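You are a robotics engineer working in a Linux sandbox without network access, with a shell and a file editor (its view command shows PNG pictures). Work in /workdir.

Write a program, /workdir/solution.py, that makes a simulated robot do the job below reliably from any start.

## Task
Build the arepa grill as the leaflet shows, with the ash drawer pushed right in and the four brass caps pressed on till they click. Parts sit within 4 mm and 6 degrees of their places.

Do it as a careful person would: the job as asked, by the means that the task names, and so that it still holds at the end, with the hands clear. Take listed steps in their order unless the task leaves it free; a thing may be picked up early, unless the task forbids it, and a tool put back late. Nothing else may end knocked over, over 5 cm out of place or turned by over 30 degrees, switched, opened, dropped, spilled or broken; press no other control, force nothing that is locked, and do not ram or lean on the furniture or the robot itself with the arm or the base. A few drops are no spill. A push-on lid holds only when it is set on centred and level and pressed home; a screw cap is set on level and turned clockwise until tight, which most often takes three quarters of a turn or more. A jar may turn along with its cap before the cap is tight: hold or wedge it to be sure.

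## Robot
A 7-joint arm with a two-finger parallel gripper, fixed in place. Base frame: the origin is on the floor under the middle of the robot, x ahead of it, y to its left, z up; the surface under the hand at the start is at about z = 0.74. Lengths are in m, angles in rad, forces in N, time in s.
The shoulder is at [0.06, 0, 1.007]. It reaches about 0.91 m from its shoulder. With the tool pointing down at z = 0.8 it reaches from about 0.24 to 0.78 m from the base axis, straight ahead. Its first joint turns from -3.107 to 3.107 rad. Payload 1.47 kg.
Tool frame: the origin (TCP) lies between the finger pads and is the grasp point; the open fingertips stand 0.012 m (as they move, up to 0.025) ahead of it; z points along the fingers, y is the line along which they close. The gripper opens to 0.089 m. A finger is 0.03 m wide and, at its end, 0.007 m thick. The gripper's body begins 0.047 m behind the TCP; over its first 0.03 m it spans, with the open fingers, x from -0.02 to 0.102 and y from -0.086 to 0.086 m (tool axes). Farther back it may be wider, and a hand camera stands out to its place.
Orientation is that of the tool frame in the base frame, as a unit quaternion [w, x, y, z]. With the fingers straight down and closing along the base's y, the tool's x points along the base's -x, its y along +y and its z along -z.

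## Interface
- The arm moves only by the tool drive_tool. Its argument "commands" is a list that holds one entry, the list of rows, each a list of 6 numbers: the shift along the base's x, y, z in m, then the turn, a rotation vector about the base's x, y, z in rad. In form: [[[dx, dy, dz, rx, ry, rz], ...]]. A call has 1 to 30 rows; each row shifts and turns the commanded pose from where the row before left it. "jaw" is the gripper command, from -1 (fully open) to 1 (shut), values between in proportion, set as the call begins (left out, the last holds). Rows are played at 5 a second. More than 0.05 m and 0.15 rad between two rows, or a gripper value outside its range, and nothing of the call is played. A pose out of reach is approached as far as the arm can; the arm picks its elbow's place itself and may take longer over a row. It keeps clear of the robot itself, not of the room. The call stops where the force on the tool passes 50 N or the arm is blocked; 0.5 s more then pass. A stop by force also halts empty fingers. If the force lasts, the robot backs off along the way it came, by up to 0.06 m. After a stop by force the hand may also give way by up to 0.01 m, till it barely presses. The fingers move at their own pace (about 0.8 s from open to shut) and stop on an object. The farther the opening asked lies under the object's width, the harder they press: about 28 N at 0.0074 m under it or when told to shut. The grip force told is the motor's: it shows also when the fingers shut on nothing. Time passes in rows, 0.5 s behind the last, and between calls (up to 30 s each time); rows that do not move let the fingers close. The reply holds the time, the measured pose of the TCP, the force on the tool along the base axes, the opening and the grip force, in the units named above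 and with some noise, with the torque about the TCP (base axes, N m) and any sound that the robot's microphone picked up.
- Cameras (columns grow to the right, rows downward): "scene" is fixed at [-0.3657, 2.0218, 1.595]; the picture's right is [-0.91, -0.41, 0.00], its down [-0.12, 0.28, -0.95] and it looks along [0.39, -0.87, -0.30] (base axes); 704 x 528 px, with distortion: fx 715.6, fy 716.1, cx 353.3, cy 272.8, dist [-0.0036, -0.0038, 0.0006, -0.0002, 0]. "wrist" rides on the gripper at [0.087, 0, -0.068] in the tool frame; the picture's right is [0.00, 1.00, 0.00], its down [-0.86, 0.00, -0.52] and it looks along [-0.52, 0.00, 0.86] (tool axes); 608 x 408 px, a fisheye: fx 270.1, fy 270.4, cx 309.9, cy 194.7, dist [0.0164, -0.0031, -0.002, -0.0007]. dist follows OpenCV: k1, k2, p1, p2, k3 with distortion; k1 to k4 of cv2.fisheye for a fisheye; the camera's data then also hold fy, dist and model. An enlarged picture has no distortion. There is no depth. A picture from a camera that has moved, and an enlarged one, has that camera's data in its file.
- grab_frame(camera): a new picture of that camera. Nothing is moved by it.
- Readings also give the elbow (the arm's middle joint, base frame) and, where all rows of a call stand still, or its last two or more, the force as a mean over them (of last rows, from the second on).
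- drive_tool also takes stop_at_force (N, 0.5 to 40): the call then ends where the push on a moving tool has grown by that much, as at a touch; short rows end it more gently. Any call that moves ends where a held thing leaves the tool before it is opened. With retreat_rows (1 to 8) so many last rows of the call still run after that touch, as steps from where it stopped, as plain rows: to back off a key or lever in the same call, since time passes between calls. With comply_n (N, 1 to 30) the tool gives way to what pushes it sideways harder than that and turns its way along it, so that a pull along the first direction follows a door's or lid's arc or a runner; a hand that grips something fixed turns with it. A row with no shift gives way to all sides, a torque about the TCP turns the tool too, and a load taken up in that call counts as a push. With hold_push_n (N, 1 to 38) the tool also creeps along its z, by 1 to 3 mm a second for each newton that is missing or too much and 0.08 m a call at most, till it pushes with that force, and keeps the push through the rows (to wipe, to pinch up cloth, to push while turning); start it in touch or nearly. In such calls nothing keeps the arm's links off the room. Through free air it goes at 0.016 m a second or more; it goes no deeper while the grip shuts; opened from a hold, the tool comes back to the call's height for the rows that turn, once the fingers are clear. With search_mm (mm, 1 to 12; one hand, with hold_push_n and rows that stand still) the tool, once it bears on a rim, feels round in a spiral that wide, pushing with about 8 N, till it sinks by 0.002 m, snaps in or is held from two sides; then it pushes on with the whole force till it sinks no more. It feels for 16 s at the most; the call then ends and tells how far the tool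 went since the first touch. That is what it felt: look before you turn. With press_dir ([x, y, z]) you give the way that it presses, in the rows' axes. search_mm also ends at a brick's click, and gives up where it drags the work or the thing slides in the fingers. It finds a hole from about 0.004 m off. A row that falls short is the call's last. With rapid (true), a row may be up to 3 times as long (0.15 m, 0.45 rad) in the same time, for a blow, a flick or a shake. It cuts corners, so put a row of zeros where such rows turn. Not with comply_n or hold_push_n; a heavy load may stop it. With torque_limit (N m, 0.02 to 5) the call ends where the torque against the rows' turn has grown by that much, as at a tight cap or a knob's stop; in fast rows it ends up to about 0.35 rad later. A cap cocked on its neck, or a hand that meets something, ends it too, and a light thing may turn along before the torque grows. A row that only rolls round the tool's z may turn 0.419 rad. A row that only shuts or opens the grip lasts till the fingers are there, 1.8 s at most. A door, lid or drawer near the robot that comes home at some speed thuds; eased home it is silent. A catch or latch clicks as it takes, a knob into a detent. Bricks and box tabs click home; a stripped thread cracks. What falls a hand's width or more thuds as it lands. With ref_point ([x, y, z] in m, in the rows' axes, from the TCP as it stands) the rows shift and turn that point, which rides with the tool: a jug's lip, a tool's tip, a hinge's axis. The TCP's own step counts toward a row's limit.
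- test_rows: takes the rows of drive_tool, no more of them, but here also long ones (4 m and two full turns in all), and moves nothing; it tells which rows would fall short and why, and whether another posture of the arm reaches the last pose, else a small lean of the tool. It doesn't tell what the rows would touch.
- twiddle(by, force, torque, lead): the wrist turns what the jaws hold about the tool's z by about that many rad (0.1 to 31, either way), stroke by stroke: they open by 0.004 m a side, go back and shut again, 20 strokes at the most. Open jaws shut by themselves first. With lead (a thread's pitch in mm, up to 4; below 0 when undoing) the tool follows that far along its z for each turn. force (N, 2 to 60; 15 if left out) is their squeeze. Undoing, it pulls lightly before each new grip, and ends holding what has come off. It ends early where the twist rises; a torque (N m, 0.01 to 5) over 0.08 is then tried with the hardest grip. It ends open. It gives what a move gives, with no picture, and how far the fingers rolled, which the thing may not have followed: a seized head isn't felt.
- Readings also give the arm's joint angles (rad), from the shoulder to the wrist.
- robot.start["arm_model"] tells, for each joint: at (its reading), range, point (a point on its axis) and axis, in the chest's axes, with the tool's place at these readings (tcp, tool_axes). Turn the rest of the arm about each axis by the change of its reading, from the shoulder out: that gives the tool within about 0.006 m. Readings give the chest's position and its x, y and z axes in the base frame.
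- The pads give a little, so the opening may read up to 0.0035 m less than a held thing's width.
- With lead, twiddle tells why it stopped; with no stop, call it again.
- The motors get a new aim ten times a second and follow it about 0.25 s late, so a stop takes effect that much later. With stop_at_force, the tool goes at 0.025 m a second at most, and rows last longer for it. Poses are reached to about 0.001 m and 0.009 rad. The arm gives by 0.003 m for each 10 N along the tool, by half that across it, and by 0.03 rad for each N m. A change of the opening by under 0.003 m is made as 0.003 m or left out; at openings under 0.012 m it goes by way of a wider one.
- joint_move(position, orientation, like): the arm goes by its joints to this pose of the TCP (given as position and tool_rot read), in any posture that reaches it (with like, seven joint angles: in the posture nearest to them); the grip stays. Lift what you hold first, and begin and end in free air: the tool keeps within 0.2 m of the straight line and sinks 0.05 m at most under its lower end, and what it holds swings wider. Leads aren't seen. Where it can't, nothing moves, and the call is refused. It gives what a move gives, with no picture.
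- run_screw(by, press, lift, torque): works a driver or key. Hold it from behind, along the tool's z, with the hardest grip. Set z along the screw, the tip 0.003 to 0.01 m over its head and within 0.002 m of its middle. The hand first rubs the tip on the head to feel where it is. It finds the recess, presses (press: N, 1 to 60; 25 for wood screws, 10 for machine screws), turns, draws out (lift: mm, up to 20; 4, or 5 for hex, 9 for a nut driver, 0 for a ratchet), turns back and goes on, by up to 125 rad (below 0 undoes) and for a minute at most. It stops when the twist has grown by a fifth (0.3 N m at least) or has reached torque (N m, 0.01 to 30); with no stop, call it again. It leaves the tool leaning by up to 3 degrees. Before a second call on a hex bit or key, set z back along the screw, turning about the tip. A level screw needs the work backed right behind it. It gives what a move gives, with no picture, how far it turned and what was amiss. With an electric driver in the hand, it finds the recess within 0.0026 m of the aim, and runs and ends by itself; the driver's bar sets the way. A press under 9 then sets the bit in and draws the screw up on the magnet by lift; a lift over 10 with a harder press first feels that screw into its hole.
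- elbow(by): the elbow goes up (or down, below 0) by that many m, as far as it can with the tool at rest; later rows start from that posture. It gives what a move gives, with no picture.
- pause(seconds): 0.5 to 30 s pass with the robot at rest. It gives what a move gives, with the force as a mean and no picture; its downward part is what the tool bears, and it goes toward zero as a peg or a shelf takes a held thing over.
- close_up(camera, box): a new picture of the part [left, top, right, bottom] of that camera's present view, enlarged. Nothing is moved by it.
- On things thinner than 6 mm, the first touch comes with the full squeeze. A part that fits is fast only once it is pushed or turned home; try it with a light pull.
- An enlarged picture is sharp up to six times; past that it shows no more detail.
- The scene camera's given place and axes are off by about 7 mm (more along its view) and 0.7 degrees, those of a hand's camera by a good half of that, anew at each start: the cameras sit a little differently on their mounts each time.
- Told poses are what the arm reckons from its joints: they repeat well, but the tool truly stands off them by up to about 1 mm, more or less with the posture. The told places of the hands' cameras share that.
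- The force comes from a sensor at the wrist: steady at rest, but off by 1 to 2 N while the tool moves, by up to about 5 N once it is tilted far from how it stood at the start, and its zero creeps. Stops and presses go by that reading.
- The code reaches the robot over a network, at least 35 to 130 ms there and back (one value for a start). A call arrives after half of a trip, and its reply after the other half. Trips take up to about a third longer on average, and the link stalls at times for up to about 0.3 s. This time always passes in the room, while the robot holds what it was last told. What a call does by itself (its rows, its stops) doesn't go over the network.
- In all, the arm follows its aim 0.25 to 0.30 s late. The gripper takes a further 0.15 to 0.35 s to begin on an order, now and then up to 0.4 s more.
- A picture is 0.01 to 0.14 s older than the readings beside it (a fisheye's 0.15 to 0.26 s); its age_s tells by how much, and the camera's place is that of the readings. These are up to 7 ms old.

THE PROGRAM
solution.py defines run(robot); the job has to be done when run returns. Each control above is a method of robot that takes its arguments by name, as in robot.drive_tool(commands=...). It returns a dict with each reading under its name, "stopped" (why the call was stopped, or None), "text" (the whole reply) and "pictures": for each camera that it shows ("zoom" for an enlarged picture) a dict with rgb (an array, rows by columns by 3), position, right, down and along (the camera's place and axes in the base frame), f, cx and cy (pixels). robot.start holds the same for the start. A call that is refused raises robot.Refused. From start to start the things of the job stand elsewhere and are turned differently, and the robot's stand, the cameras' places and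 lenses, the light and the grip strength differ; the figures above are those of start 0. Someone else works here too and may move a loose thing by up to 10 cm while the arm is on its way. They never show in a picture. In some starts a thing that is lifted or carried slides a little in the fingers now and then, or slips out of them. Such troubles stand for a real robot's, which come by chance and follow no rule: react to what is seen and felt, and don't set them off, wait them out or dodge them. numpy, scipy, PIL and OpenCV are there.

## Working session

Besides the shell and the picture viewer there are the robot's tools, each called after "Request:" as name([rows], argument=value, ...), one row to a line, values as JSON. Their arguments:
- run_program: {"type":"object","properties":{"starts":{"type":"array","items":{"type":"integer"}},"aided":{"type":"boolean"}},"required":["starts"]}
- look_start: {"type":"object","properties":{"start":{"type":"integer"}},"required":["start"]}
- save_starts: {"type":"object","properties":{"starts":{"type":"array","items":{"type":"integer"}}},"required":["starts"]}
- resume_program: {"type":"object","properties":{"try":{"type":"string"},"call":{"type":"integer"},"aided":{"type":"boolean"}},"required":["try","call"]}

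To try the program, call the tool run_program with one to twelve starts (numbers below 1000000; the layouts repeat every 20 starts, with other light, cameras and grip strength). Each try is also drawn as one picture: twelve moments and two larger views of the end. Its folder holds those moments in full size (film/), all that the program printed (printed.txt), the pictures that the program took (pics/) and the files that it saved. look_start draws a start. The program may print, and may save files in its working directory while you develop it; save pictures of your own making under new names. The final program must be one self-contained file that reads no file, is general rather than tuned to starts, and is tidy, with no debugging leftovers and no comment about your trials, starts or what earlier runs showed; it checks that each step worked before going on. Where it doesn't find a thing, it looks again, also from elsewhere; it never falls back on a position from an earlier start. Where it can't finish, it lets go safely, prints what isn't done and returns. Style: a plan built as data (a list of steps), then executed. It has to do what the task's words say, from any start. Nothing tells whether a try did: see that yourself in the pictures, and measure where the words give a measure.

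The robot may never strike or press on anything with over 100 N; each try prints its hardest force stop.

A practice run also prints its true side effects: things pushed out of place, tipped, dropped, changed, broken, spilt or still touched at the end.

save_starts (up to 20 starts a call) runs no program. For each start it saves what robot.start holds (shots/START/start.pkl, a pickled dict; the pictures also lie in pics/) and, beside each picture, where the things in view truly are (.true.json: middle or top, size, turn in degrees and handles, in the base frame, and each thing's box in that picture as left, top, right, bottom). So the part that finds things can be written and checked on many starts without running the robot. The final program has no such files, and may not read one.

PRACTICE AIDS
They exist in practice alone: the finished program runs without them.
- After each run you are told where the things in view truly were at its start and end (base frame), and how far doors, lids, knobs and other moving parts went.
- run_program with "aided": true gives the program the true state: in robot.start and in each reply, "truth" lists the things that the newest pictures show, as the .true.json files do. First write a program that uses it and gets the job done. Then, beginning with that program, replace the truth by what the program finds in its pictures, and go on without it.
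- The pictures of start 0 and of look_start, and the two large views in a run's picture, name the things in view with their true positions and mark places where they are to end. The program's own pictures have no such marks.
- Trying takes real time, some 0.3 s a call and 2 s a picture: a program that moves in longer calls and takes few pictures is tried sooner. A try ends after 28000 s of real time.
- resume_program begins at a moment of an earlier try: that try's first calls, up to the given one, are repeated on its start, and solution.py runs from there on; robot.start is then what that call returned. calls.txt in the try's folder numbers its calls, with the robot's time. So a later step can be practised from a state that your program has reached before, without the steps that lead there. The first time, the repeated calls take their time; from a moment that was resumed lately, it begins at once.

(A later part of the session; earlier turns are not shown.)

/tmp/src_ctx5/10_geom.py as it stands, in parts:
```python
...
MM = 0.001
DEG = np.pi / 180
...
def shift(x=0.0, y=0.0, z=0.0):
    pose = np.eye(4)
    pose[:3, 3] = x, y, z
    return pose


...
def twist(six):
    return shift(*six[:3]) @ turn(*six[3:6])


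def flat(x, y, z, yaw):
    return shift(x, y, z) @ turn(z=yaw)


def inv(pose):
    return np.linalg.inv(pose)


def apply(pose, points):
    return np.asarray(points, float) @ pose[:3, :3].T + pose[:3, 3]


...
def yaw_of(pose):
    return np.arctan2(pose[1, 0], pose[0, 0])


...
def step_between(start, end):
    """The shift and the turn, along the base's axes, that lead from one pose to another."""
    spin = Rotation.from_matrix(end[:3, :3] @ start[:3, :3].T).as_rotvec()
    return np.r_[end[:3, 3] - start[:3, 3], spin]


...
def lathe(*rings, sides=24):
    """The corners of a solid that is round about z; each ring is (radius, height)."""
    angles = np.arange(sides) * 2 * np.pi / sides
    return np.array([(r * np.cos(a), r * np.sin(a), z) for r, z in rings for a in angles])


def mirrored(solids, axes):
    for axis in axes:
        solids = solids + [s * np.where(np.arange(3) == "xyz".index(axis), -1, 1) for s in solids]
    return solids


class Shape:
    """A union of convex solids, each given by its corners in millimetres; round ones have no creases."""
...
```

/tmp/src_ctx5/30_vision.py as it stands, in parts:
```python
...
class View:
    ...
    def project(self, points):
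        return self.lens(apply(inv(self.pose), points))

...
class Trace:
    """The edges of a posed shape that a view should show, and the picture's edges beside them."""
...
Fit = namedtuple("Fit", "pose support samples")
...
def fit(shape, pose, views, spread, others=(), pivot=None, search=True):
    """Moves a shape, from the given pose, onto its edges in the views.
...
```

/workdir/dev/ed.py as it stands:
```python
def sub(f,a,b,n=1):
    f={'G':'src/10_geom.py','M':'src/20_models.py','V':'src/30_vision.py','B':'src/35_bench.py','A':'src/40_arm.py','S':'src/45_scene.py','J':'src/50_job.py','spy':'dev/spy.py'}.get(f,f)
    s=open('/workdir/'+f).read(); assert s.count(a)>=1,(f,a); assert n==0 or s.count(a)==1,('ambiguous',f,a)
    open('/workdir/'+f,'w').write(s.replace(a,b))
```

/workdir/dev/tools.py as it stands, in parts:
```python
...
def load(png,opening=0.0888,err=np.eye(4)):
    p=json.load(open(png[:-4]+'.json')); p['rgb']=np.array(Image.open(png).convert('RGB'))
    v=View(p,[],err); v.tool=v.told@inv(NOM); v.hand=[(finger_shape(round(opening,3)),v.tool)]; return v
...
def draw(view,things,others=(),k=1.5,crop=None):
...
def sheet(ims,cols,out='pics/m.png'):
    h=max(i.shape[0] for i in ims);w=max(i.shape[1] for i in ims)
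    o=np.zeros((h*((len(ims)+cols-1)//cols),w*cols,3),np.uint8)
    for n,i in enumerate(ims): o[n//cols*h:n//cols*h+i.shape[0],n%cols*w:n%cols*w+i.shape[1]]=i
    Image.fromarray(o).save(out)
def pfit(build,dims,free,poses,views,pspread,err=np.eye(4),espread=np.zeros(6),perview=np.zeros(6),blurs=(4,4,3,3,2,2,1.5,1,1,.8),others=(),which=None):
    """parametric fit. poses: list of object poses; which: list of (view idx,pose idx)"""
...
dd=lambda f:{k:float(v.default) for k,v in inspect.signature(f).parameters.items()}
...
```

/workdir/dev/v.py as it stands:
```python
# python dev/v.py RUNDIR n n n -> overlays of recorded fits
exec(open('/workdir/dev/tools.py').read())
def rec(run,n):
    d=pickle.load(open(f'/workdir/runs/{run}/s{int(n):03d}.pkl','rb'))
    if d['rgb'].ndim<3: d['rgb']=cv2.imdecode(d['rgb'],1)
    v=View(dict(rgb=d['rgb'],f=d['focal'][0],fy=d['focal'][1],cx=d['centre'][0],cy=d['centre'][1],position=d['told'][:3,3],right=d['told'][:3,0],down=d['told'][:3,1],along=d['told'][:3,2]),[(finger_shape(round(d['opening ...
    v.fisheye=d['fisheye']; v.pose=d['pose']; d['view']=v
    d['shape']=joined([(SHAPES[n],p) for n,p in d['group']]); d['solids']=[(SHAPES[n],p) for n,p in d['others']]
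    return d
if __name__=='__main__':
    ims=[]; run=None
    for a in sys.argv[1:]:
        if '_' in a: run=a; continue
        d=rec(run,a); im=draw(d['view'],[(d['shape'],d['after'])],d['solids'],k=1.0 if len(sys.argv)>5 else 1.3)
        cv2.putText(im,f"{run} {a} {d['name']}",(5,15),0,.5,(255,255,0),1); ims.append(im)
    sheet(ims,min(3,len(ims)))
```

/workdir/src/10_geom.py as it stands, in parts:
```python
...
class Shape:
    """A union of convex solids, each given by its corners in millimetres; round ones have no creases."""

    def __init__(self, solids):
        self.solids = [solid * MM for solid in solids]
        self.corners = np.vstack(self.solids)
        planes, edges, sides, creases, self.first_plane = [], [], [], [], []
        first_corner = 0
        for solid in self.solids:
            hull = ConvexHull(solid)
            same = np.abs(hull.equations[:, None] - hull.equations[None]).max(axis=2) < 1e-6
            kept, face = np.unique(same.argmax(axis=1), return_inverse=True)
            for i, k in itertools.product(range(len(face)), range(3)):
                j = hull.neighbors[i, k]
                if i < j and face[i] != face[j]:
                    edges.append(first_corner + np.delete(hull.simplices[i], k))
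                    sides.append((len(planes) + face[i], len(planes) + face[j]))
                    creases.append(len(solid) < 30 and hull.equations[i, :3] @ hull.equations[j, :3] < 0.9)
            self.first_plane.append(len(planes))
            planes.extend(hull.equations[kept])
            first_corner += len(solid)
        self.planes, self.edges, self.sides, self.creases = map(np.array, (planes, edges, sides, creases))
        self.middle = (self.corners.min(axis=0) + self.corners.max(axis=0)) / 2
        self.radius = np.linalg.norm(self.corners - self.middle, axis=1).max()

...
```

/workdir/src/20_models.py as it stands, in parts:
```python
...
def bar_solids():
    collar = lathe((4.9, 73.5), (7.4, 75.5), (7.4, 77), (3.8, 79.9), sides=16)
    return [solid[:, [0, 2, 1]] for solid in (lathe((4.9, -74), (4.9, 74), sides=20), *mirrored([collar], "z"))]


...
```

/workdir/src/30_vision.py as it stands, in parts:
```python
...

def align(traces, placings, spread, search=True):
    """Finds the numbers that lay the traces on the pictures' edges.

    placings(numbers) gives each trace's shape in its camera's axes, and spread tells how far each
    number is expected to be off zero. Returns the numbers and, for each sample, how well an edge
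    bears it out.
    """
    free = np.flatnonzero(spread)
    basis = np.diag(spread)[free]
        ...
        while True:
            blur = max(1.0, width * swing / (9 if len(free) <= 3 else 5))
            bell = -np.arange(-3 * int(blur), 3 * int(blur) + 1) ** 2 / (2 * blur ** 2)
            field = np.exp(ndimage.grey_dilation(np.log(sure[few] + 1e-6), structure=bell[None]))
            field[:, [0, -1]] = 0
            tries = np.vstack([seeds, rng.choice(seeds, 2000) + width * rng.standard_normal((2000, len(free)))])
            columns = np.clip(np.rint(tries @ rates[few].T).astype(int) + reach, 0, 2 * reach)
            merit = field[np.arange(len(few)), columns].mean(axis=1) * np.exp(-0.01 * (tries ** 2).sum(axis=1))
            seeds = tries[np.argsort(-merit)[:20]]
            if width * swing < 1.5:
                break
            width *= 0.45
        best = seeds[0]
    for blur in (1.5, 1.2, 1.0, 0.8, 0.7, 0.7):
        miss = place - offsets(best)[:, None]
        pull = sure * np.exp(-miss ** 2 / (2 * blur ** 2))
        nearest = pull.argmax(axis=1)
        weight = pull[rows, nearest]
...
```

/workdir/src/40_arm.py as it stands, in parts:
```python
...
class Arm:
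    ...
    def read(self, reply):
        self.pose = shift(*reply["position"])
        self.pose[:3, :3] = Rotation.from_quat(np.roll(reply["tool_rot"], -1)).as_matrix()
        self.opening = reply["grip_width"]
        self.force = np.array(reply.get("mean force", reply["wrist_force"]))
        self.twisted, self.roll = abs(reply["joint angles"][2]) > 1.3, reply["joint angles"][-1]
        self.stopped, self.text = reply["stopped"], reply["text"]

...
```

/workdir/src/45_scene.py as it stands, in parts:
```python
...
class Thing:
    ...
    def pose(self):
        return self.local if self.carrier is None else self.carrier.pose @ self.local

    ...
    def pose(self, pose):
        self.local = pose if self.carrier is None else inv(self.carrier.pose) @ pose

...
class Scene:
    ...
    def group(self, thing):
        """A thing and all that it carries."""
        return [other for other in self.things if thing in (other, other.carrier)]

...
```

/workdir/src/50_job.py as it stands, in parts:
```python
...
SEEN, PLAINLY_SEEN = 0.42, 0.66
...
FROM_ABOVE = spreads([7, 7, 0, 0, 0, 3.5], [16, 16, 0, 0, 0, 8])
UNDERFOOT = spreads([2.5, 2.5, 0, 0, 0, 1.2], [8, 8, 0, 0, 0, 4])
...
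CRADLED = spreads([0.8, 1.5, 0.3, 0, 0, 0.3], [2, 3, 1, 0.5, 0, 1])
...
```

View /workdir/runs/013_start24/film.png

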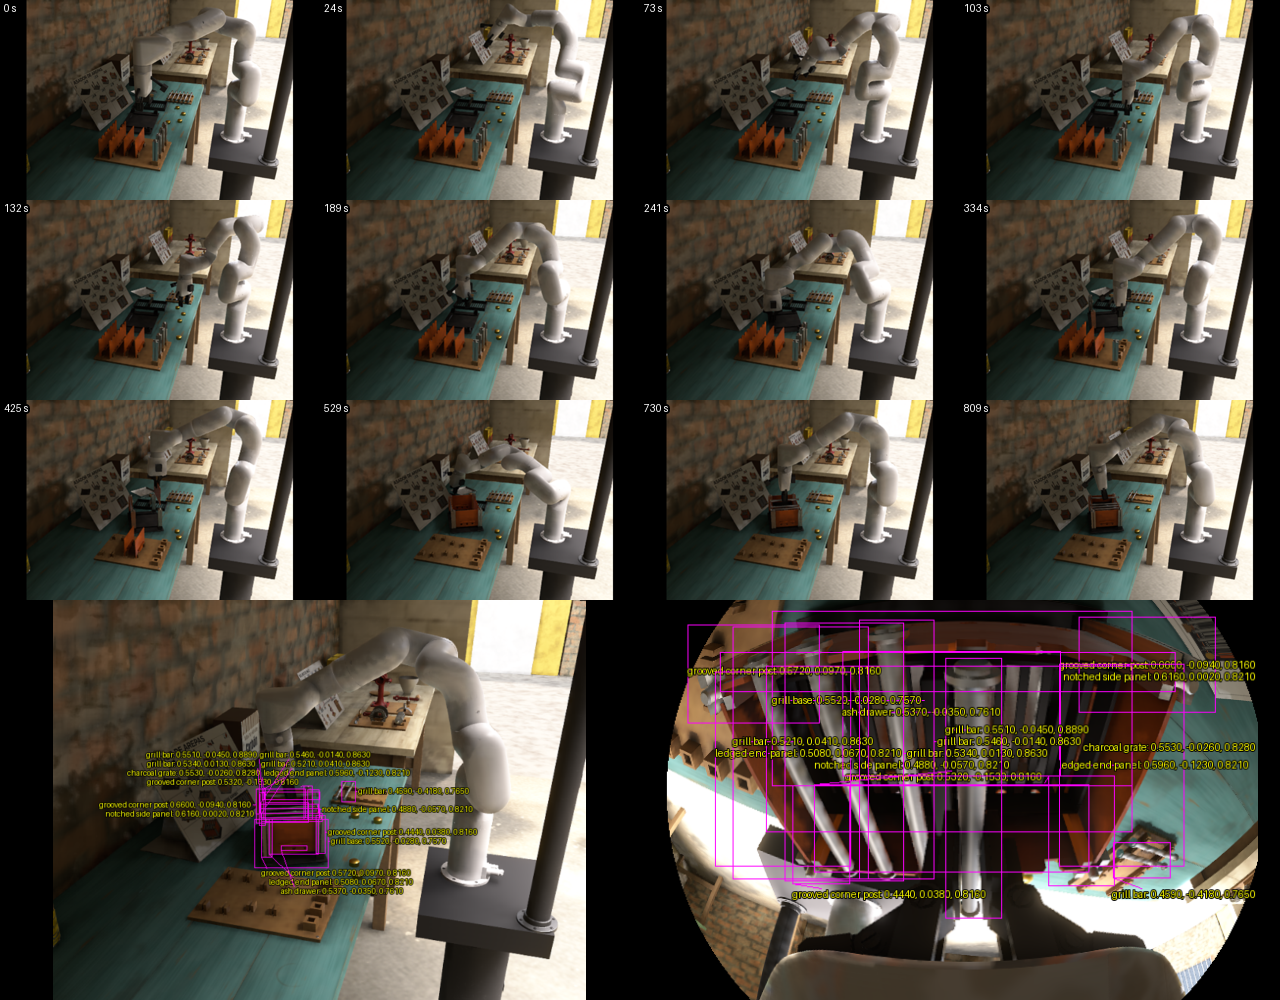

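```bash
cd /workdir && head -12 runs/013_start24/printed.txt | cut -c1-150 && python dev/v.py 013_start24 4 78 93 99 94 91
```

```text
== unfolding the arm c0 t0 cpu1 real0
  unfold c0
== finding the parts c2 t6 cpu1 real6
  unfold c12
    c25 t54 at [578.4 -21.6 776.7] F[-0.6 -0.3 1.1] w0.0 touch  
  s1 c29 rack sup 0.72/959 d[-0.8 -1.0 0.0][0.0 0.0 -0.1]
  s2 c31 grate sup 0.76/1337 d[6.9 -0.8 0.0][0.0 0.0 -0.0] vs truth [0.4 0.4 -0.3] yaw 0.2 tilt 0
  s3 c33 drawer sup 0.93/520 d[1.2 0.0 0.0][0.0 0.0 0.1] vs truth [0.1 -0.3 0.7] yaw 0.1 tilt 0
  s4 c35 holder sup 0.37>0.37/816 UNSEEN d[-4.1 -0.3 0.0][0.0 0.0 0.3]
  s5 c38 holder sup 0.42>0.42/818 d[-9.8 0.1 0.0][0.0 0.0 -0.1]
== base c38 t84 cpu17 real132
  height 0.7402 mount [-1.9 5.0 -0.4]
```

View /workdir/pics/m.png

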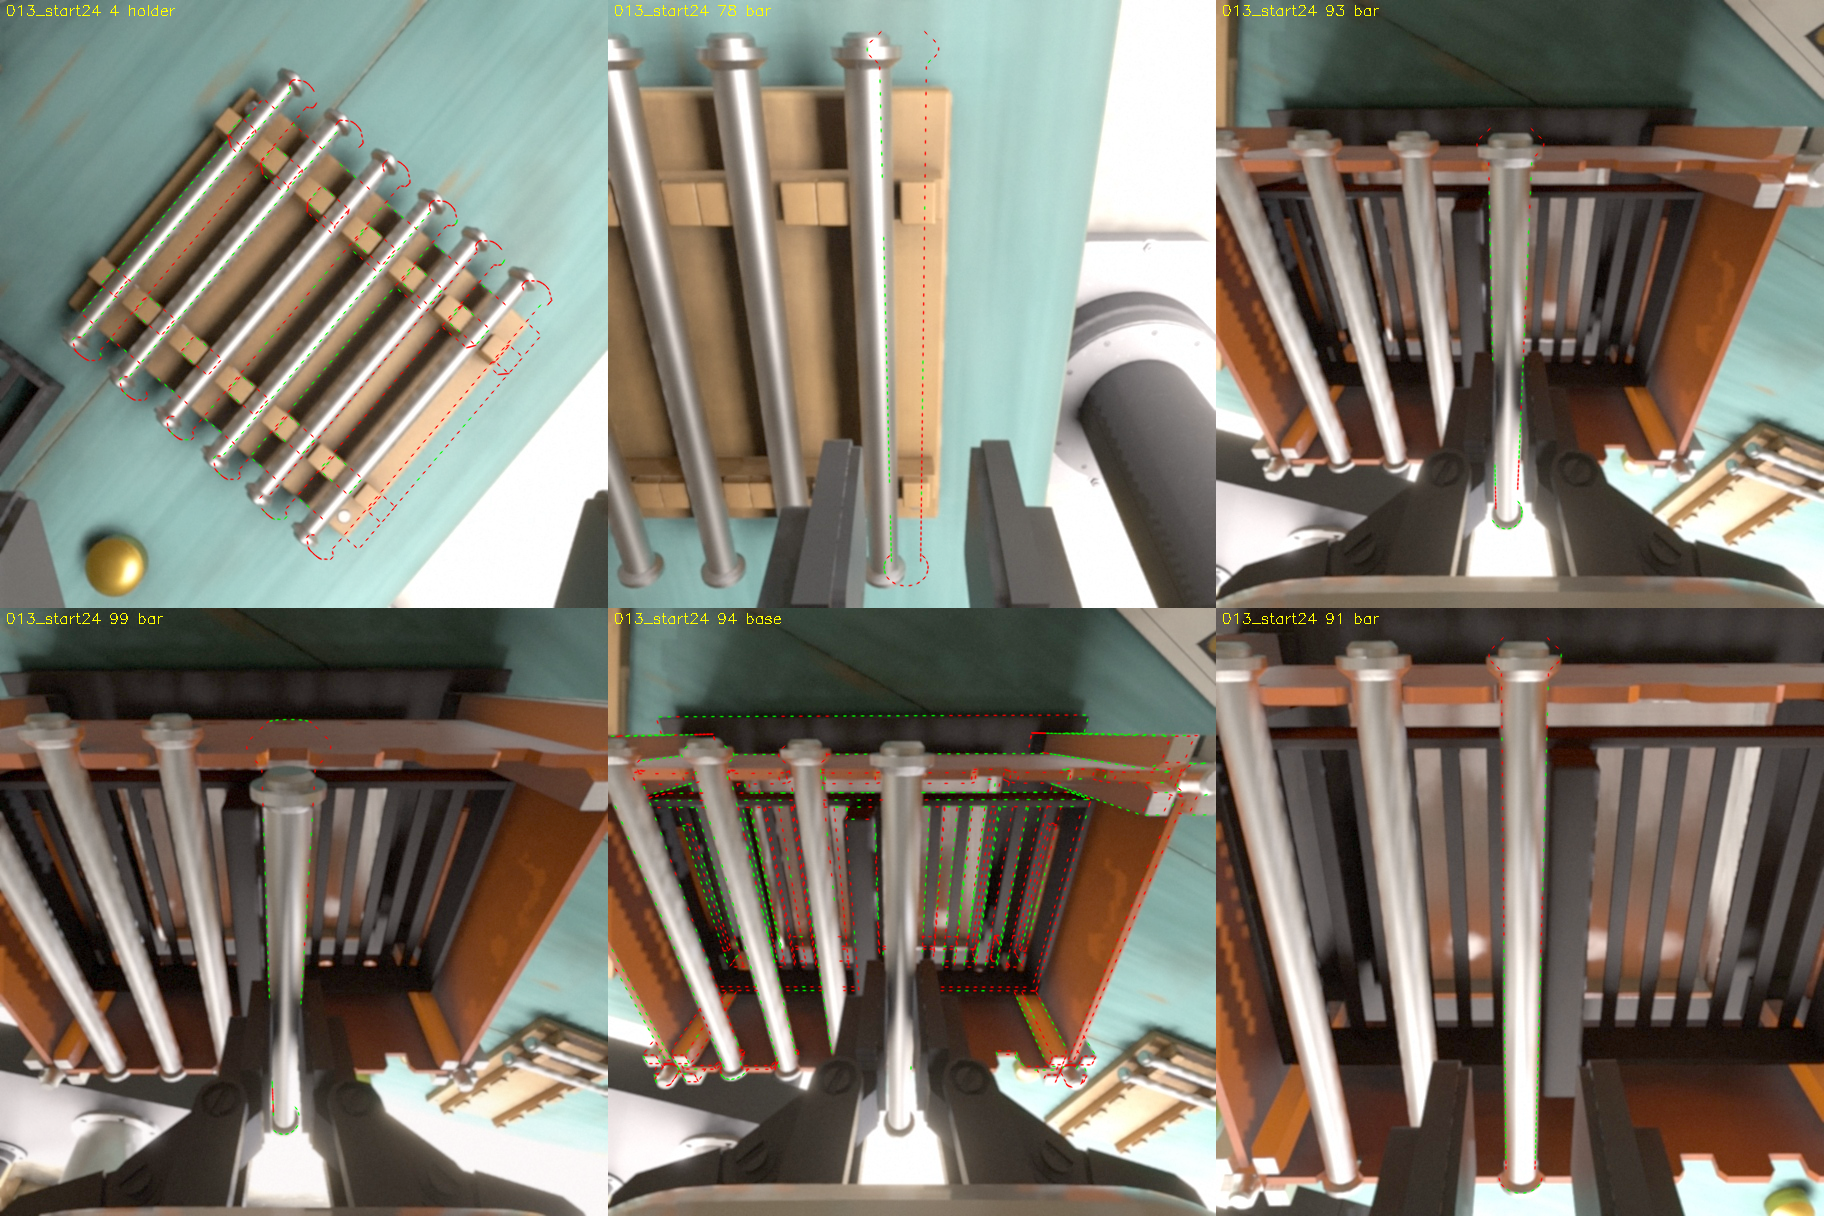

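```bash
cd /workdir && cat > /tmp/a.py <<'E'
exec(open('/workdir/dev/v.py').read().split("if __name__")[0])
d=rec('013_start24',4)
print(d['before'][:3,3],d['after'][:3,3],yaw_of(d['before'])/DEG)
P=flat(.349+.070,-.418,.7402,yaw_of(d['after']))
r=fit(d['shape'],P,[d['view']],UNDERFOOT[0],d['solids']); print(r.support,r.samples,r.pose[:3,3])
ims=[draw(d['view'],[(d['shape'],r.pose)],d['solids'],k=1.5)]
for sp in FROM_ABOVE:
  for dx in (-8,-4,0,4,8):
    q=fit(d['shape'],shift(dx*MM)@P,[d['view']],sp,d['solids']); print(dx,round(q.support,2),q.pose[:3,3])
d=rec('013_start24',78); P=flat(.349,-.418,.7652,yaw_of(d['after']))
r=fit(d['shape'],P,[d['view']],CRADLED[0],[]); print(r.support,r.samples,r.pose[:3,3])
ims+=[draw(d['view'],[(d['shape'],r.pose)],[],k=1.5)]
sheet(ims,2)
E
python /tmp/a.py
```

```text
[ 0.4134 -0.4175  0.7402] [ 0.4093 -0.4178  0.7402] -0.1772027579479135
0.4683209 885 [ 0.4195 -0.4177  0.7402]
-8 0.37 [ 0.4093 -0.4177  0.7402]
-4 0.54 [ 0.4171 -0.4177  0.7402]
0 0.37 [ 0.4093 -0.4177  0.7402]
4 0.37 [ 0.4093 -0.4177  0.7402]
8 0.38 [ 0.4372 -0.4176  0.7402]
-8 0.37 [ 0.4093 -0.4177  0.7402]
-4 0.54 [ 0.4171 -0.4177  0.7402]
0 0.37 [ 0.4093 -0.4177  0.7402]
4 0.37 [ 0.4093 -0.4177  0.7402]
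8 0.37 [ 0.4093 -0.4177  0.7402]
0.8777604 117 [ 0.3487 -0.418   0.7655]
```

View /workdir/pics/m.png

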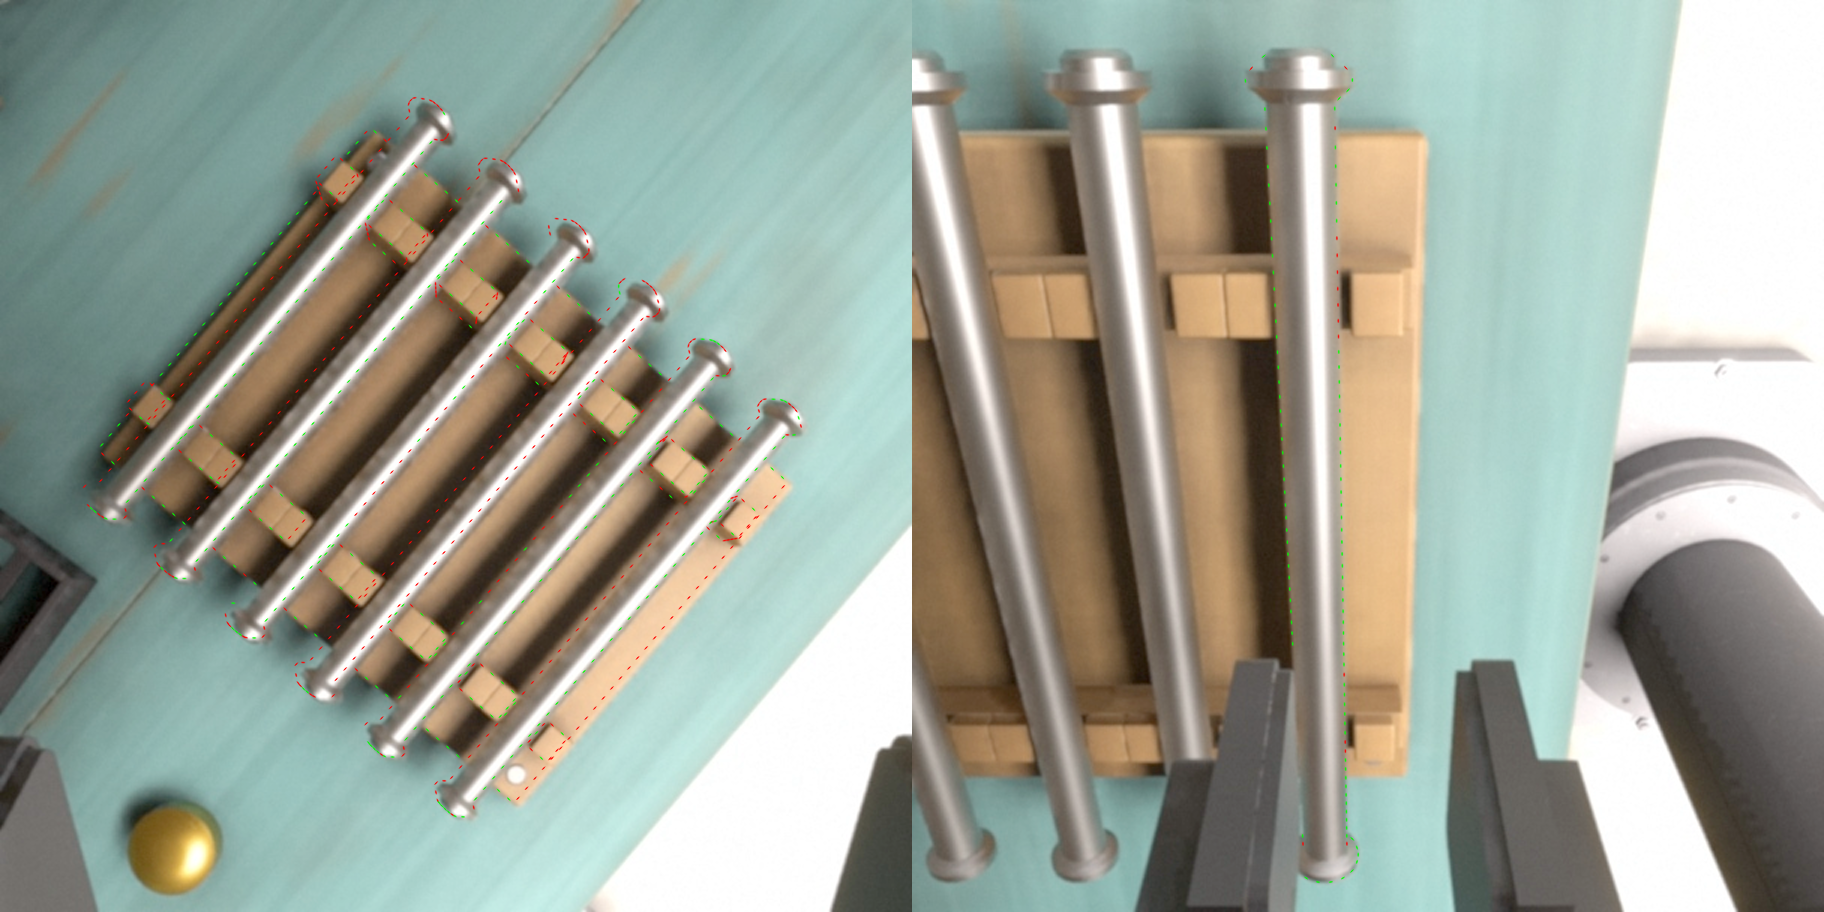

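```bash
cd /workdir && cat > /tmp/a.py <<'E'
exec(open('/workdir/dev/v.py').read().split("if __name__")[0])
def build(r=5.,y0=73.5,y1=75.5,R=7.4,y2=77.5,rs=4.9,y3=80.):
    collar=lathe((r,y0),(R,y1),(R,y2),sides=16); stub=lathe((rs,y2),(rs,y3),sides=16)
    return [s[:,[0,2,1]] for s in (lathe((r,-74),(r,74),sides=24),*mirrored([collar,stub],'z'))]
Trace.PITCH=4
ds=[rec('013_start24',n) for n in (78,82,86,92,81,85,91)]
poses=[flat(x,-.418,.7652,yaw_of(d['after'])) for x,d in zip((.349,.377,.403,.431),ds)]+[d['after'] for d in ds[4:]]
for p in poses[4:]: p[2,3]=.8632
views=[d['view'] for d in ds]; err=inv(views[0].told)@views[0].pose
dims,poses,err=pfit(build,dd(build),list(dd(build)),poses,views,[2*MM,2*MM,0.1*MM,0,0,1*DEG],err,which=[(i,i) for i in range(7)])
sh=Shape(build(**dims))
ims=[]
for v,p in zip(views,poses):
    im=draw(v,[(sh,p)],k=3)
    for e in (-77,77):
        u=(v.project(apply(p,[[0,e*MM,0]]))[0]*3).astype(int); im2=np.pad(im,((200,200),(200,200),(0,0)))[u[1]+60:u[1]+340,u[0]+50:u[0]+350]; ims.append(im2)
sheet(ims[:4]+ims[8:],5)
E
python /tmp/a.py
```

```text
r=5.04(0.00) y0=73.31(0.08) y1=75.42(0.07) R=7.54(0.02) y2=76.99(0.03) rs=4.93(0.03) y3=79.47(0.05) | rms 0.39 w 0.64 n 2001
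  pose [ 0.3488 -0.4182  0.7655] [0.   0.   0.19]
  pose [ 0.3768 -0.4178  0.7655] [0.   0.   0.18]
  pose [ 0.4032 -0.4181  0.7657] [0.   0.   0.19]
  pose [ 0.431  -0.4182  0.7659] [0.   0.   0.21]
  pose [0.5213 0.0413 0.863 ] [  0.     0.   114.85]
  pose [0.5345 0.0136 0.8623] [  0.     0.   115.05]
  pose [ 0.5474 -0.0139  0.8624] [  0.     0.   114.64]
```

View /workdir/pics/m.png

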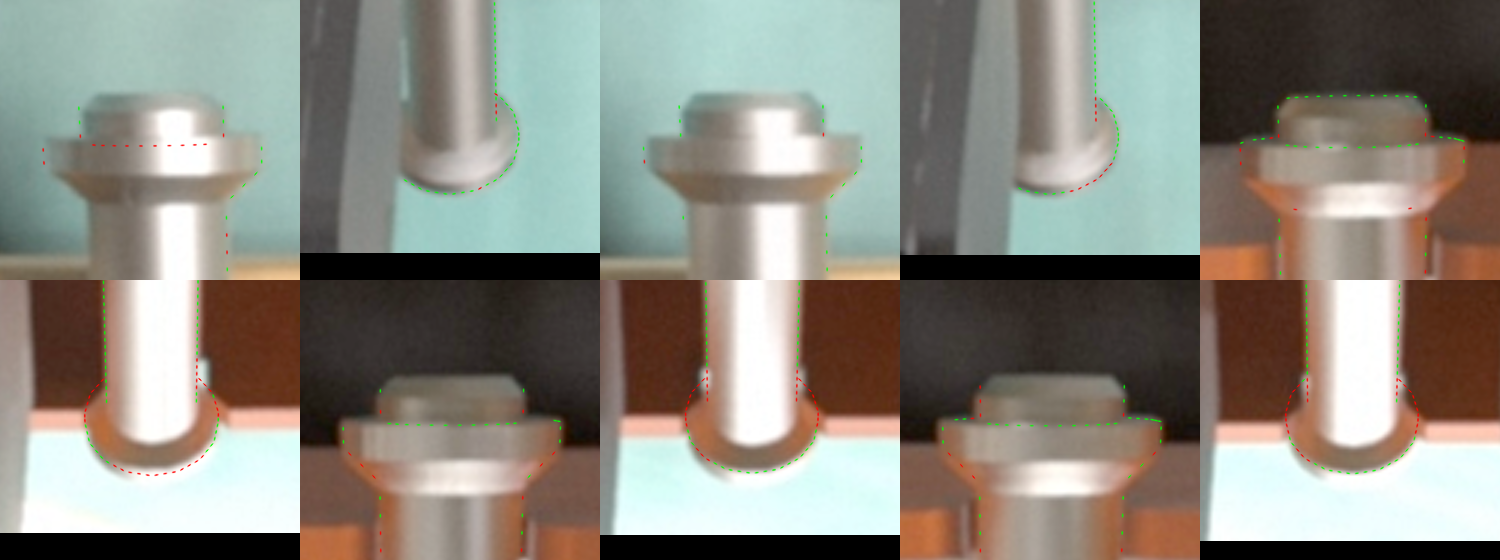

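```bash
cd /workdir && python - <<'E'
exec(open('/workdir/dev/ed.py').read())
sub('M','''    collar = lathe((4.9, 73.5), (7.4, 75.5), (7.4, 77), (3.8, 79.9), sides=16)
    return [solid[:, [0, 2, 1]] for solid in (lathe((4.9, -74), (4.9, 74), sides=20), *mirrored([collar], "z"))]''',
'''    rod = lathe((4.2, -79.9), (5.03, -79.1), (5.03, 79.1), (4.2, 79.9))
    collar = lathe((5, 73.3), (7.5, 75.4), (7.5, 77.2), sides=16)
    return [solid[:, [0, 2, 1]] for solid in (rod, *mirrored([collar], "z"))]''')
sub('G','len(solid) < 30 and hull','hull')
sub('G','each given by its corners in millimetres; round ones have no creases.','each given by its corners in millimetres.')
E
cat > dev/b1.py <<'E'
# regression: perturbed restarts of recorded fits.  python dev/b1.py [name filter] [count] [patchfile]
exec(open('/workdir/dev/v.py').read().split("if __name__")[0])
import time,collections,multiprocessing as mp
cv2.setNumThreads(1)
if len(sys.argv)>3: exec(open(sys.argv[3]).read())
def one(job):
    run,n=job; d=rec(run,n); P=np.eye(4) if d['pivot'] is None else d['pivot']; sp=d['spread']
    if run=='013_start24' and d['name']=='holder': d['after']=flat(.417,-.4177,.7402,yaw_of(d['after']))
    ref=fit(d['shape'],d['after'],[d['view']],sp[0]*.6,d['solids'],d['pivot'],search=False)
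    key=d['name']+('/held' if d['pivot'] is not None and d['name']!='base' else '/seat' if d['pivot'] is not None else '/above' if sp[0][0]>6*MM else '')
    if ref.support<.45: return key,job,ref.support,[]
    rng=np.random.default_rng(n); out=[]
    for k in range(3):
        st=ref.pose@P@twist(rng.standard_normal(6).clip(-2,2)*sp[0])@inv(P); t=time.process_time(); best=Fit(st,0,0)
        for s in sp:
            if best.support<PLAINLY_SEEN:
                f=fit(d['shape'],st,[d['view']],s,d['solids'],d['pivot']); best=f if f.support>best.support+.08 else best
        C=d['shape'].corners if d['name']!='cap' else np.zeros((1,3))
        e=np.linalg.norm(apply(best.pose,C)-apply(ref.pose,C),axis=1).max()/MM
        out.append((e,best.support,time.process_time()-t))
    return key,job,ref.support,out
jobs=[]
for f in sorted(glob.glob('/workdir/runs/01[2-9]_*/s[0-9]*.pkl')+glob.glob('/workdir/runs/0[2-9]?_*/s[0-9]*.pkl')):
    run,n=f.split('/')[-2],int(f.split('/')[-1][1:-4]); d=pickle.load(open(f,'rb'))
    if run=='013_start24' and n in(78,82,86,92,95,97,99): continue
    if sys.argv[1]=='all' or d['name'] in sys.argv[1].split(','): jobs.append((d['name']+str(d['pivot'] is None)+str(d['spread'][0][0]),(run,n)))
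by=collections.defaultdict(list)
for k,j in jobs: by[k].append(j)
N=int(sys.argv[2]); jobs=[j for v in by.values() for j in v[::max(1,len(v)//N)][:N]]
res=collections.defaultdict(list)
with mp.Pool(2) as p:
    for key,job,s,out in p.imap(one,jobs): res[key].append((job,s,out))
for key,v in sorted(res.items()):
    o=np.array([x for _,_,out in v for x in out]).reshape(-1,3)
    if len(o): print(f"{key:18s} n{len(o):3d} sup {np.median([s for _,s,_ in v]):.2f} min {min(s for _,s,_ in v):.2f} err med {np.median(o[:,0]):.1f} >2mm {(o[:,0]>2).sum()} >4mm {(o[:,0]>4).sum()} t {o[:,2].mean():.2f}",[(j[0][:3]+j[0][9:],j[1],round(s,2),[(round(e,1),round(float(u),2)) for e,u,_ in out if e>3]) for j,s,out in v if any(e>3 for e,_,_ in out)][:3])
E
sed -i 's/round(s,2),\[(round(e,1)/round(float(s),2),[(round(float(e),1)/' dev/b1.py; export OMP_NUM_THREADS=1 OPENBLAS_NUM_THREADS=1; time python dev/b1.py all 8
```

```text
bar                n  9 sup 0.74 min 0.59 err med 0.2 >2mm 0 >4mm 0 t 0.10 []
bar/held           n 15 sup 0.73 min 0.58 err med 4.3 >2mm 13 >4mm 8 t 0.10 [('01324', 83, 0.76, [(5.6, 0.72)]), ('01324', 87, 0.63, [(7.0, 0.72), (7.0, 0.77), (6.6, 0.78)]), ('01324', 89, 0.76, [(5.3, 0.71), (8.7, 0.63)])]
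base               n 21 sup 0.77 min 0.29 err med 0.0 >2mm 0 >4mm 0 t 0.19 []
base/above         n 24 sup 0.76 min 0.68 err med 0.0 >2mm 0 >4mm 0 t 0.33 []
base/seat          n 21 sup 0.75 min 0.43 err med 0.0 >2mm 0 >4mm 0 t 0.45 []
cap                n 24 sup 0.93 min 0.90 err med 0.0 >2mm 2 >4mm 2 t 0.16 [('0122', 8, 0.92, [(9.0, 0.24)]), ('0124', 14, 0.95, [(7.8, 0.41)])]
cap/above          n 18 sup 0.95 min 0.00 err med 0.0 >2mm 2 >4mm 2 t 0.07 [('0122', 63, 1.0, [(6.0, 0.45), (23.1, 0.31)])]
drawer             n  9 sup 0.71 min 0.64 err med 0.0 >2mm 0 >4mm 0 t 0.24 []
drawer/above       n 21 sup 0.88 min 0.77 err med 0.0 >2mm 0 >4mm 0 t 0.21 []
drawer/held        n  3 sup 0.57 min 0.57 err med 0.6 >2mm 0 >4mm 0 t 0.24 []
end panel          n 24 sup 0.90 min 0.77 err med 2.8 >2mm 16 >4mm 6 t 0.10 [('0128', 47, 0.9, [(3.5, 0.89), (3.1, 0.91)]), ('01324', 55, 0.94, [(6.6, 0.88), (8.1, 0.85)]), ('01324', 58, 0.77, [(3.8, 0.91), (4.1, 0.9), (4.9, 0.9)])]
end panel/held     n 12 sup 0.88 min 0.87 err med 3.1 >2mm 7 >4mm 4 t 0.04 [('0128', 52, 0.87, [(3.8, 0.83), (3.4, 0.84)]), ('01324', 56, 0.89, [(4.2, 0.78), (7.9, 0.84)]), ('01324', 60, 0.9, [(6.5, 0.87), (5.9, 0.86)])]
grate              n 12 sup 0.66 min 0.32 err med 0.1 >2mm 3 >4mm 1 t 0.46 [('01324', 77, 0.52, [(3.4, 0.63)]), ('01328', 16, 0.66, [(7.1, 0.71)])]
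grate/above        n 24 sup 0.75 min 0.72 err med 0.0 >2mm 0 >4mm 0 t 0.34 []
grate/held         n  3 sup 0.59 min 0.59 err med 0.2 >2mm 0 >4mm 0 t 0.81 []
holder/above       n 18 sup 0.54 min 0.37 err med 0.0 >2mm 6 >4mm 6 t 1.27 [('01213', 4, 0.57, [(7.3, 0.32)]), ('01324', 4, 0.54, [(7.9, 0.34), (7.9, 0.33)]), ('01324', 5, 0.54, [(7.8, 0.36), (7.8, 0.36), (7.8, 0.36)])]
post               n 24 sup 0.91 min 0.86 err med 0.0 >2mm 1 >4mm 1 t 0.30 [('0128', 26, 0.91, [(9.1, 0.39)])]
post/held          n 21 sup 0.83 min 0.23 err med 0.1 >2mm 1 >4mm 1 t 0.12 [('0128', 28, 0.81, [(4.1, 0.66)])]
rack/above         n 18 sup 0.68 min 0.64 err med 0.0 >2mm 0 >4mm 0 t 0.63 []
side panel         n 24 sup 0.82 min 0.72 err med 2.2 >2mm 15 >4mm 4 t 0.09 [('01213', 39, 0.82, [(3.8, 0.79)]), ('0128', 39, 0.77, [(6.3, 0.77)]), ('0128', 42, 0.81, [(4.2, 0.82)])]
side panel/held    n 15 sup 0.74 min 0.60 err med 4.4 >2mm 11 >4mm 9 t 0.09 [('01213', 37, 0.6, [(10.2, 0.58), (4.4, 0.58), (6.5, 0.6)]), ('0128', 40, 0.71, [(5.1, 0.68), (4.8, 0.69), (4.7, 0.69)]), ('0128', 44, 0.76, [(3.2, 0.68)])]
real	0m57.886s
user	1m44.509s
sys	0m7.392s
```

```bash
cd /workdir && cat > /tmp/a.py <<'E'
exec(open('/workdir/dev/v.py').read().split("if __name__")[0])
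ims=[]
for run,n in (('013_start24',52),('013_start24',56),('013_start24',93)):
    d=rec(run,n); v=d['view']; C=v.project(apply(d['before'],d['shape'].corners)); 
    im=draw(v,[(d['shape'],d['before'])],d['solids'],k=2.2); c=int(np.median(C[:,0])*2.2); ims.append(im[:,c-130:c+130])
    r=fit(d['shape'],d['before'],[v],d['spread'][0],d['solids'],d['pivot']); print(r.support,step_between(np.eye(4),inv(d['before']@d['pivot'])@r.pose@d['pivot'])/np.repeat([MM,DEG],3))
    im=draw(v,[(d['shape'],r.pose)],d['solids'],k=2.2); ims.append(im[:,c-130:c+130])
sheet(ims,6)
E
python /tmp/a.py
```

```text
0.74448514 [ 0.6356 -0.1346 -1.2559 -0.2442  2.5232 -0.2293]
0.8295112 [ 0.1011 -0.2415 -1.3637 -0.152   0.559  -0.0872]
0.7254664 [ 0.2805 -0.3051 -1.1151  0.0975  0.6578  0.0491]
```

View /workdir/pics/m.png

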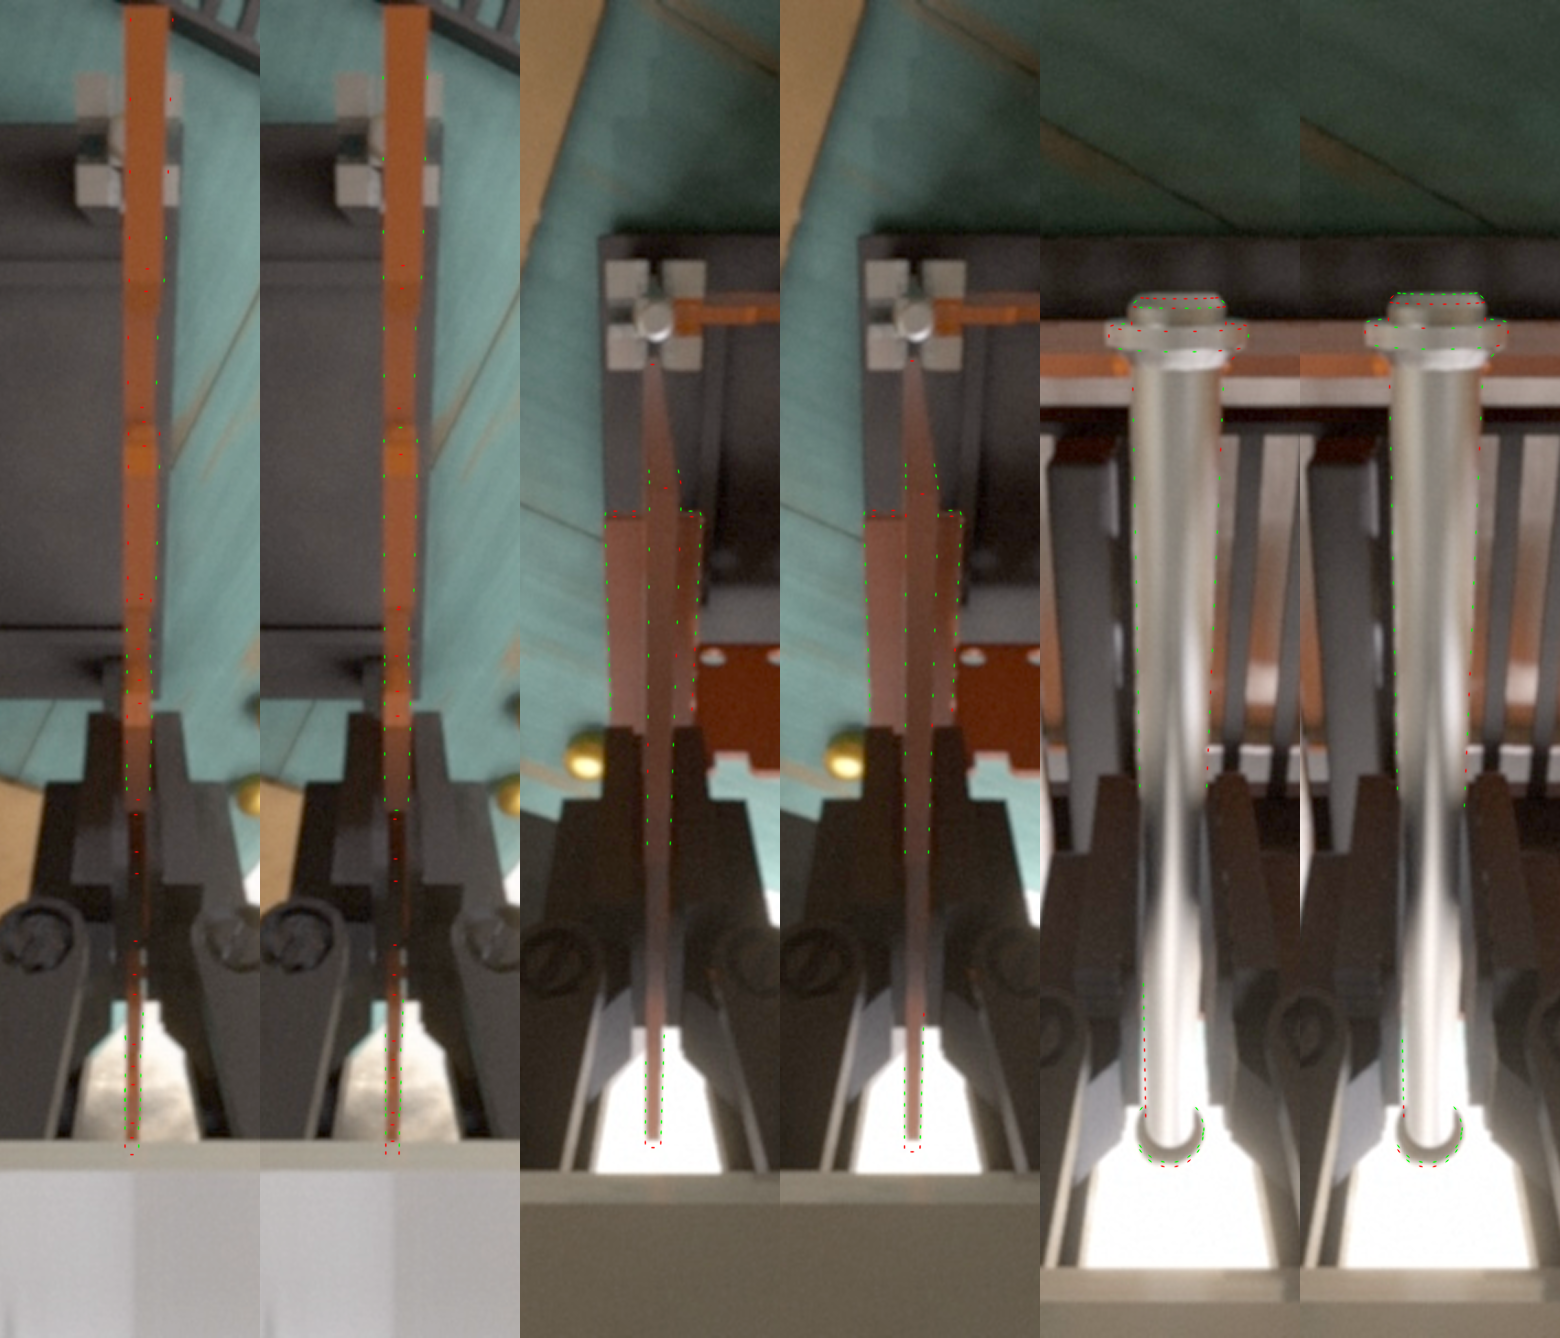

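```bash
cd /workdir && ls -la --time-style=full-iso runs/012_*/{state_0000.pkl,printed.txt} | cut -c30-; tail -qn1 runs/012_*/printed.txt | cut -c1-100; nproc; free -g | head -2; python - <<'E'
import re,numpy as np
# real time per kind of call from step lines
t=open('/workdir/runs/013_start24/printed.txt').read()
rows=[(m.group(1),*map(int,m.groups()[1:])) for m in re.finditer(r'== (.*) c(\d+) t(\d+) cpu(\d+) real(\d+)',t)]
for a,b in zip(rows,rows[1:]): print(a[0][:16].ljust(16),[y-x for x,y in zip(a[1:],b[1:])])
E
sed -n '/^--351 /,/^--369 /p' runs/013_start24/texts.txt | grep -E '^(--|clock)' | paste -s | cut -c1-1500
```

```text
577 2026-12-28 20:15:29.199018332 +0000 runs/012_start13/printed.txt
060 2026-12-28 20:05:22.543045576 +0000 runs/012_start13/state_0000.pkl
043 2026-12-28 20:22:34.834851717 +0000 runs/012_start2/printed.txt
060 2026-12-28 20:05:21.857387512 +0000 runs/012_start2/state_0000.pkl
801 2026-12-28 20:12:37.975026021 +0000 runs/012_start4/printed.txt
060 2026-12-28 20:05:23.203045546 +0000 runs/012_start4/state_0000.pkl
469 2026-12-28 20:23:09.698997651 +0000 runs/012_start8/printed.txt
060 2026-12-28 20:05:22.927995374 +0000 runs/012_start8/state_0000.pkl
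END c161 t303 cpu33
END c289 t553 cpu76
ValueError: matmul: Input operand 1 does not have enough dimensions (has 0, gufunc core with signatu
END c250 t513 cpu44
2
               total        used        free      shared  buff/cache   available
Mem:               3           0           3           0           0           3
unfolding the ar [2, 6, 0, 6]
finding the part [36, 78, 16, 126]
base             [95, 168, 16, 302]
post 1 of 4      [18, 34, 2, 66]
post 2 of 4      [14, 25, 1, 51]
post 3 of 4      [15, 27, 1, 57]
post 4 of 4      [17, 29, 1, 63]
side panel 1 of  [18, 36, 1, 79]
side panel 2 of  [17, 36, 1, 82]
end panel 1 of 2 [17, 34, 1, 63]
end panel 2 of 2 [17, 33, 1, 67]
clearing the dra [7, 5, 1, 16]
drawer 1 of 1    [42, 88, 2, 147]
grate 1 of 1     [18, 35, 4, 73]
bar 1 of 6       [18, 35, 3, 78]
bar 2 of 6       [17, 31, 2, 63]
bar 3 of 6       [15, 30, 2, 57]
bar 3 of 6       [9, 14, 3, 38]
bar 4 of 6       [15, 30, 3, 62]
bar 4 of 6       [7, 12, 3, 29]
bar 4 of 6       [7, 13, 4, 34]
--351 close_up {'camera': 'wrist', 'box': [265, 38, 355, 280]}	--352 drive_tool {'jaw': 0.5495495495495495}	clock: 674.4	--353 close_up {'camera': 'wrist', 'box': [267, 39, 357, 283]}	--354 drive_tool {}	clock: 675.9	--355 drive_tool {}	clock: 677.2	--356 drive_tool {}	clock: 678.5	--357 drive_tool {'stop_at_force': 8}	clock: 681.5	--358 drive_tool {'jaw': 1.0}	clock: 682.8	--359 drive_tool {'stop_at_force': 30}	clock: 684.2	--360 drive_tool {}	clock: 689.2	--361 close_up {'camera': 'wrist', 'box': [189, 0, 449, 370]}	--362 drive_tool {}	clock: 692.4	--363 drive_tool {}	clock: 693.6	--364 drive_tool {}	clock: 694.9	--365 drive_tool {'stop_at_force': 10}	clock: 697.2	--366 drive_tool {'jaw': 0.5495495495495495}	clock: 698.4	--367 drive_tool {}	clock: 700.5	--368 close_up {'camera':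 'wrist', 'box': [269, 37, 359, 279]}	--369 drive_tool {'jaw': 0.5495495495495495}
```

```bash
cd /workdir && python - <<'E'
exec(open('/workdir/dev/ed.py').read())
sub('V','''def align(traces''','''def best_apart(tries, merit, rates, gap, count=20):
    """The best tries, without those that differ from a better one by less than gap pixels."""
    tries = tries[np.argsort(-merit)[:600]]
    places = tries @ np.linalg.qr(rates, mode="r").T / np.sqrt(len(rates))
    left, chosen = np.ones(len(tries), bool), []
    while left.any() and len(chosen) < count:
        chosen.append(left.argmax())
        left &= np.linalg.norm(places - places[chosen[-1]], axis=1) > gap
    return tries[chosen]


def align(traces''')
sub('V','''            seeds = tries[np.argsort(-merit)[:20]]
''','''            seeds = best_apart(tries, merit, rates, blur)
''')
E
export OMP_NUM_THREADS=1 OPENBLAS_NUM_THREADS=1; python dev/b1.py holder,cap,post,grate,rack 12
```

```text
cap                n 33 sup 0.92 min 0.90 err med 0.0 >2mm 4 >4mm 4 t 0.18 [('0122', 8, 0.92, [(10.8, 0.24)]), ('0124', 14, 0.95, [(7.8, 0.41)]), ('01324', 13, 0.93, [(7.5, 0.44)])]
cap/above          n 33 sup 0.92 min 0.00 err med 0.0 >2mm 3 >4mm 3 t 0.09 [('0122', 21, 0.98, [(8.0, 0.49)]), ('0128', 12, 0.91, [(11.1, 0.38)]), ('01324', 14, 0.93, [(8.5, 0.51)])]
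grate              n 12 sup 0.66 min 0.32 err med 0.7 >2mm 5 >4mm 5 t 0.39 [('01324', 77, 0.52, [(7.3, 0.75), (7.3, 0.74)]), ('01328', 16, 0.66, [(7.0, 0.72), (7.1, 0.71), (7.0, 0.72)])]
grate/above        n 36 sup 0.74 min 0.46 err med 0.0 >2mm 6 >4mm 5 t 0.40 [('0124', 2, 0.75, [(5.9, 0.7)]), ('0124', 22, 0.67, [(14.0, 0.6)]), ('01328', 10, 0.46, [(37.8, 0.75), (14.5, 0.45), (3.3, 0.44)])]
grate/held         n  3 sup 0.59 min 0.59 err med 0.1 >2mm 0 >4mm 0 t 0.80 []
holder/above       n 18 sup 0.54 min 0.37 err med 0.0 >2mm 6 >4mm 6 t 1.26 [('01213', 4, 0.57, [(7.3, 0.31)]), ('01324', 4, 0.54, [(7.9, 0.34), (7.9, 0.34)]), ('01324', 5, 0.54, [(7.8, 0.36), (7.8, 0.36), (7.8, 0.36)])]
post               n 36 sup 0.91 min 0.86 err med 0.0 >2mm 1 >4mm 1 t 0.30 [('0128', 26, 0.91, [(9.1, 0.39)])]
post/held          n 30 sup 0.86 min 0.21 err med 0.1 >2mm 0 >4mm 0 t 0.12 []
rack/above         n 18 sup 0.68 min 0.64 err med 0.0 >2mm 0 >4mm 0 t 0.59 []
```

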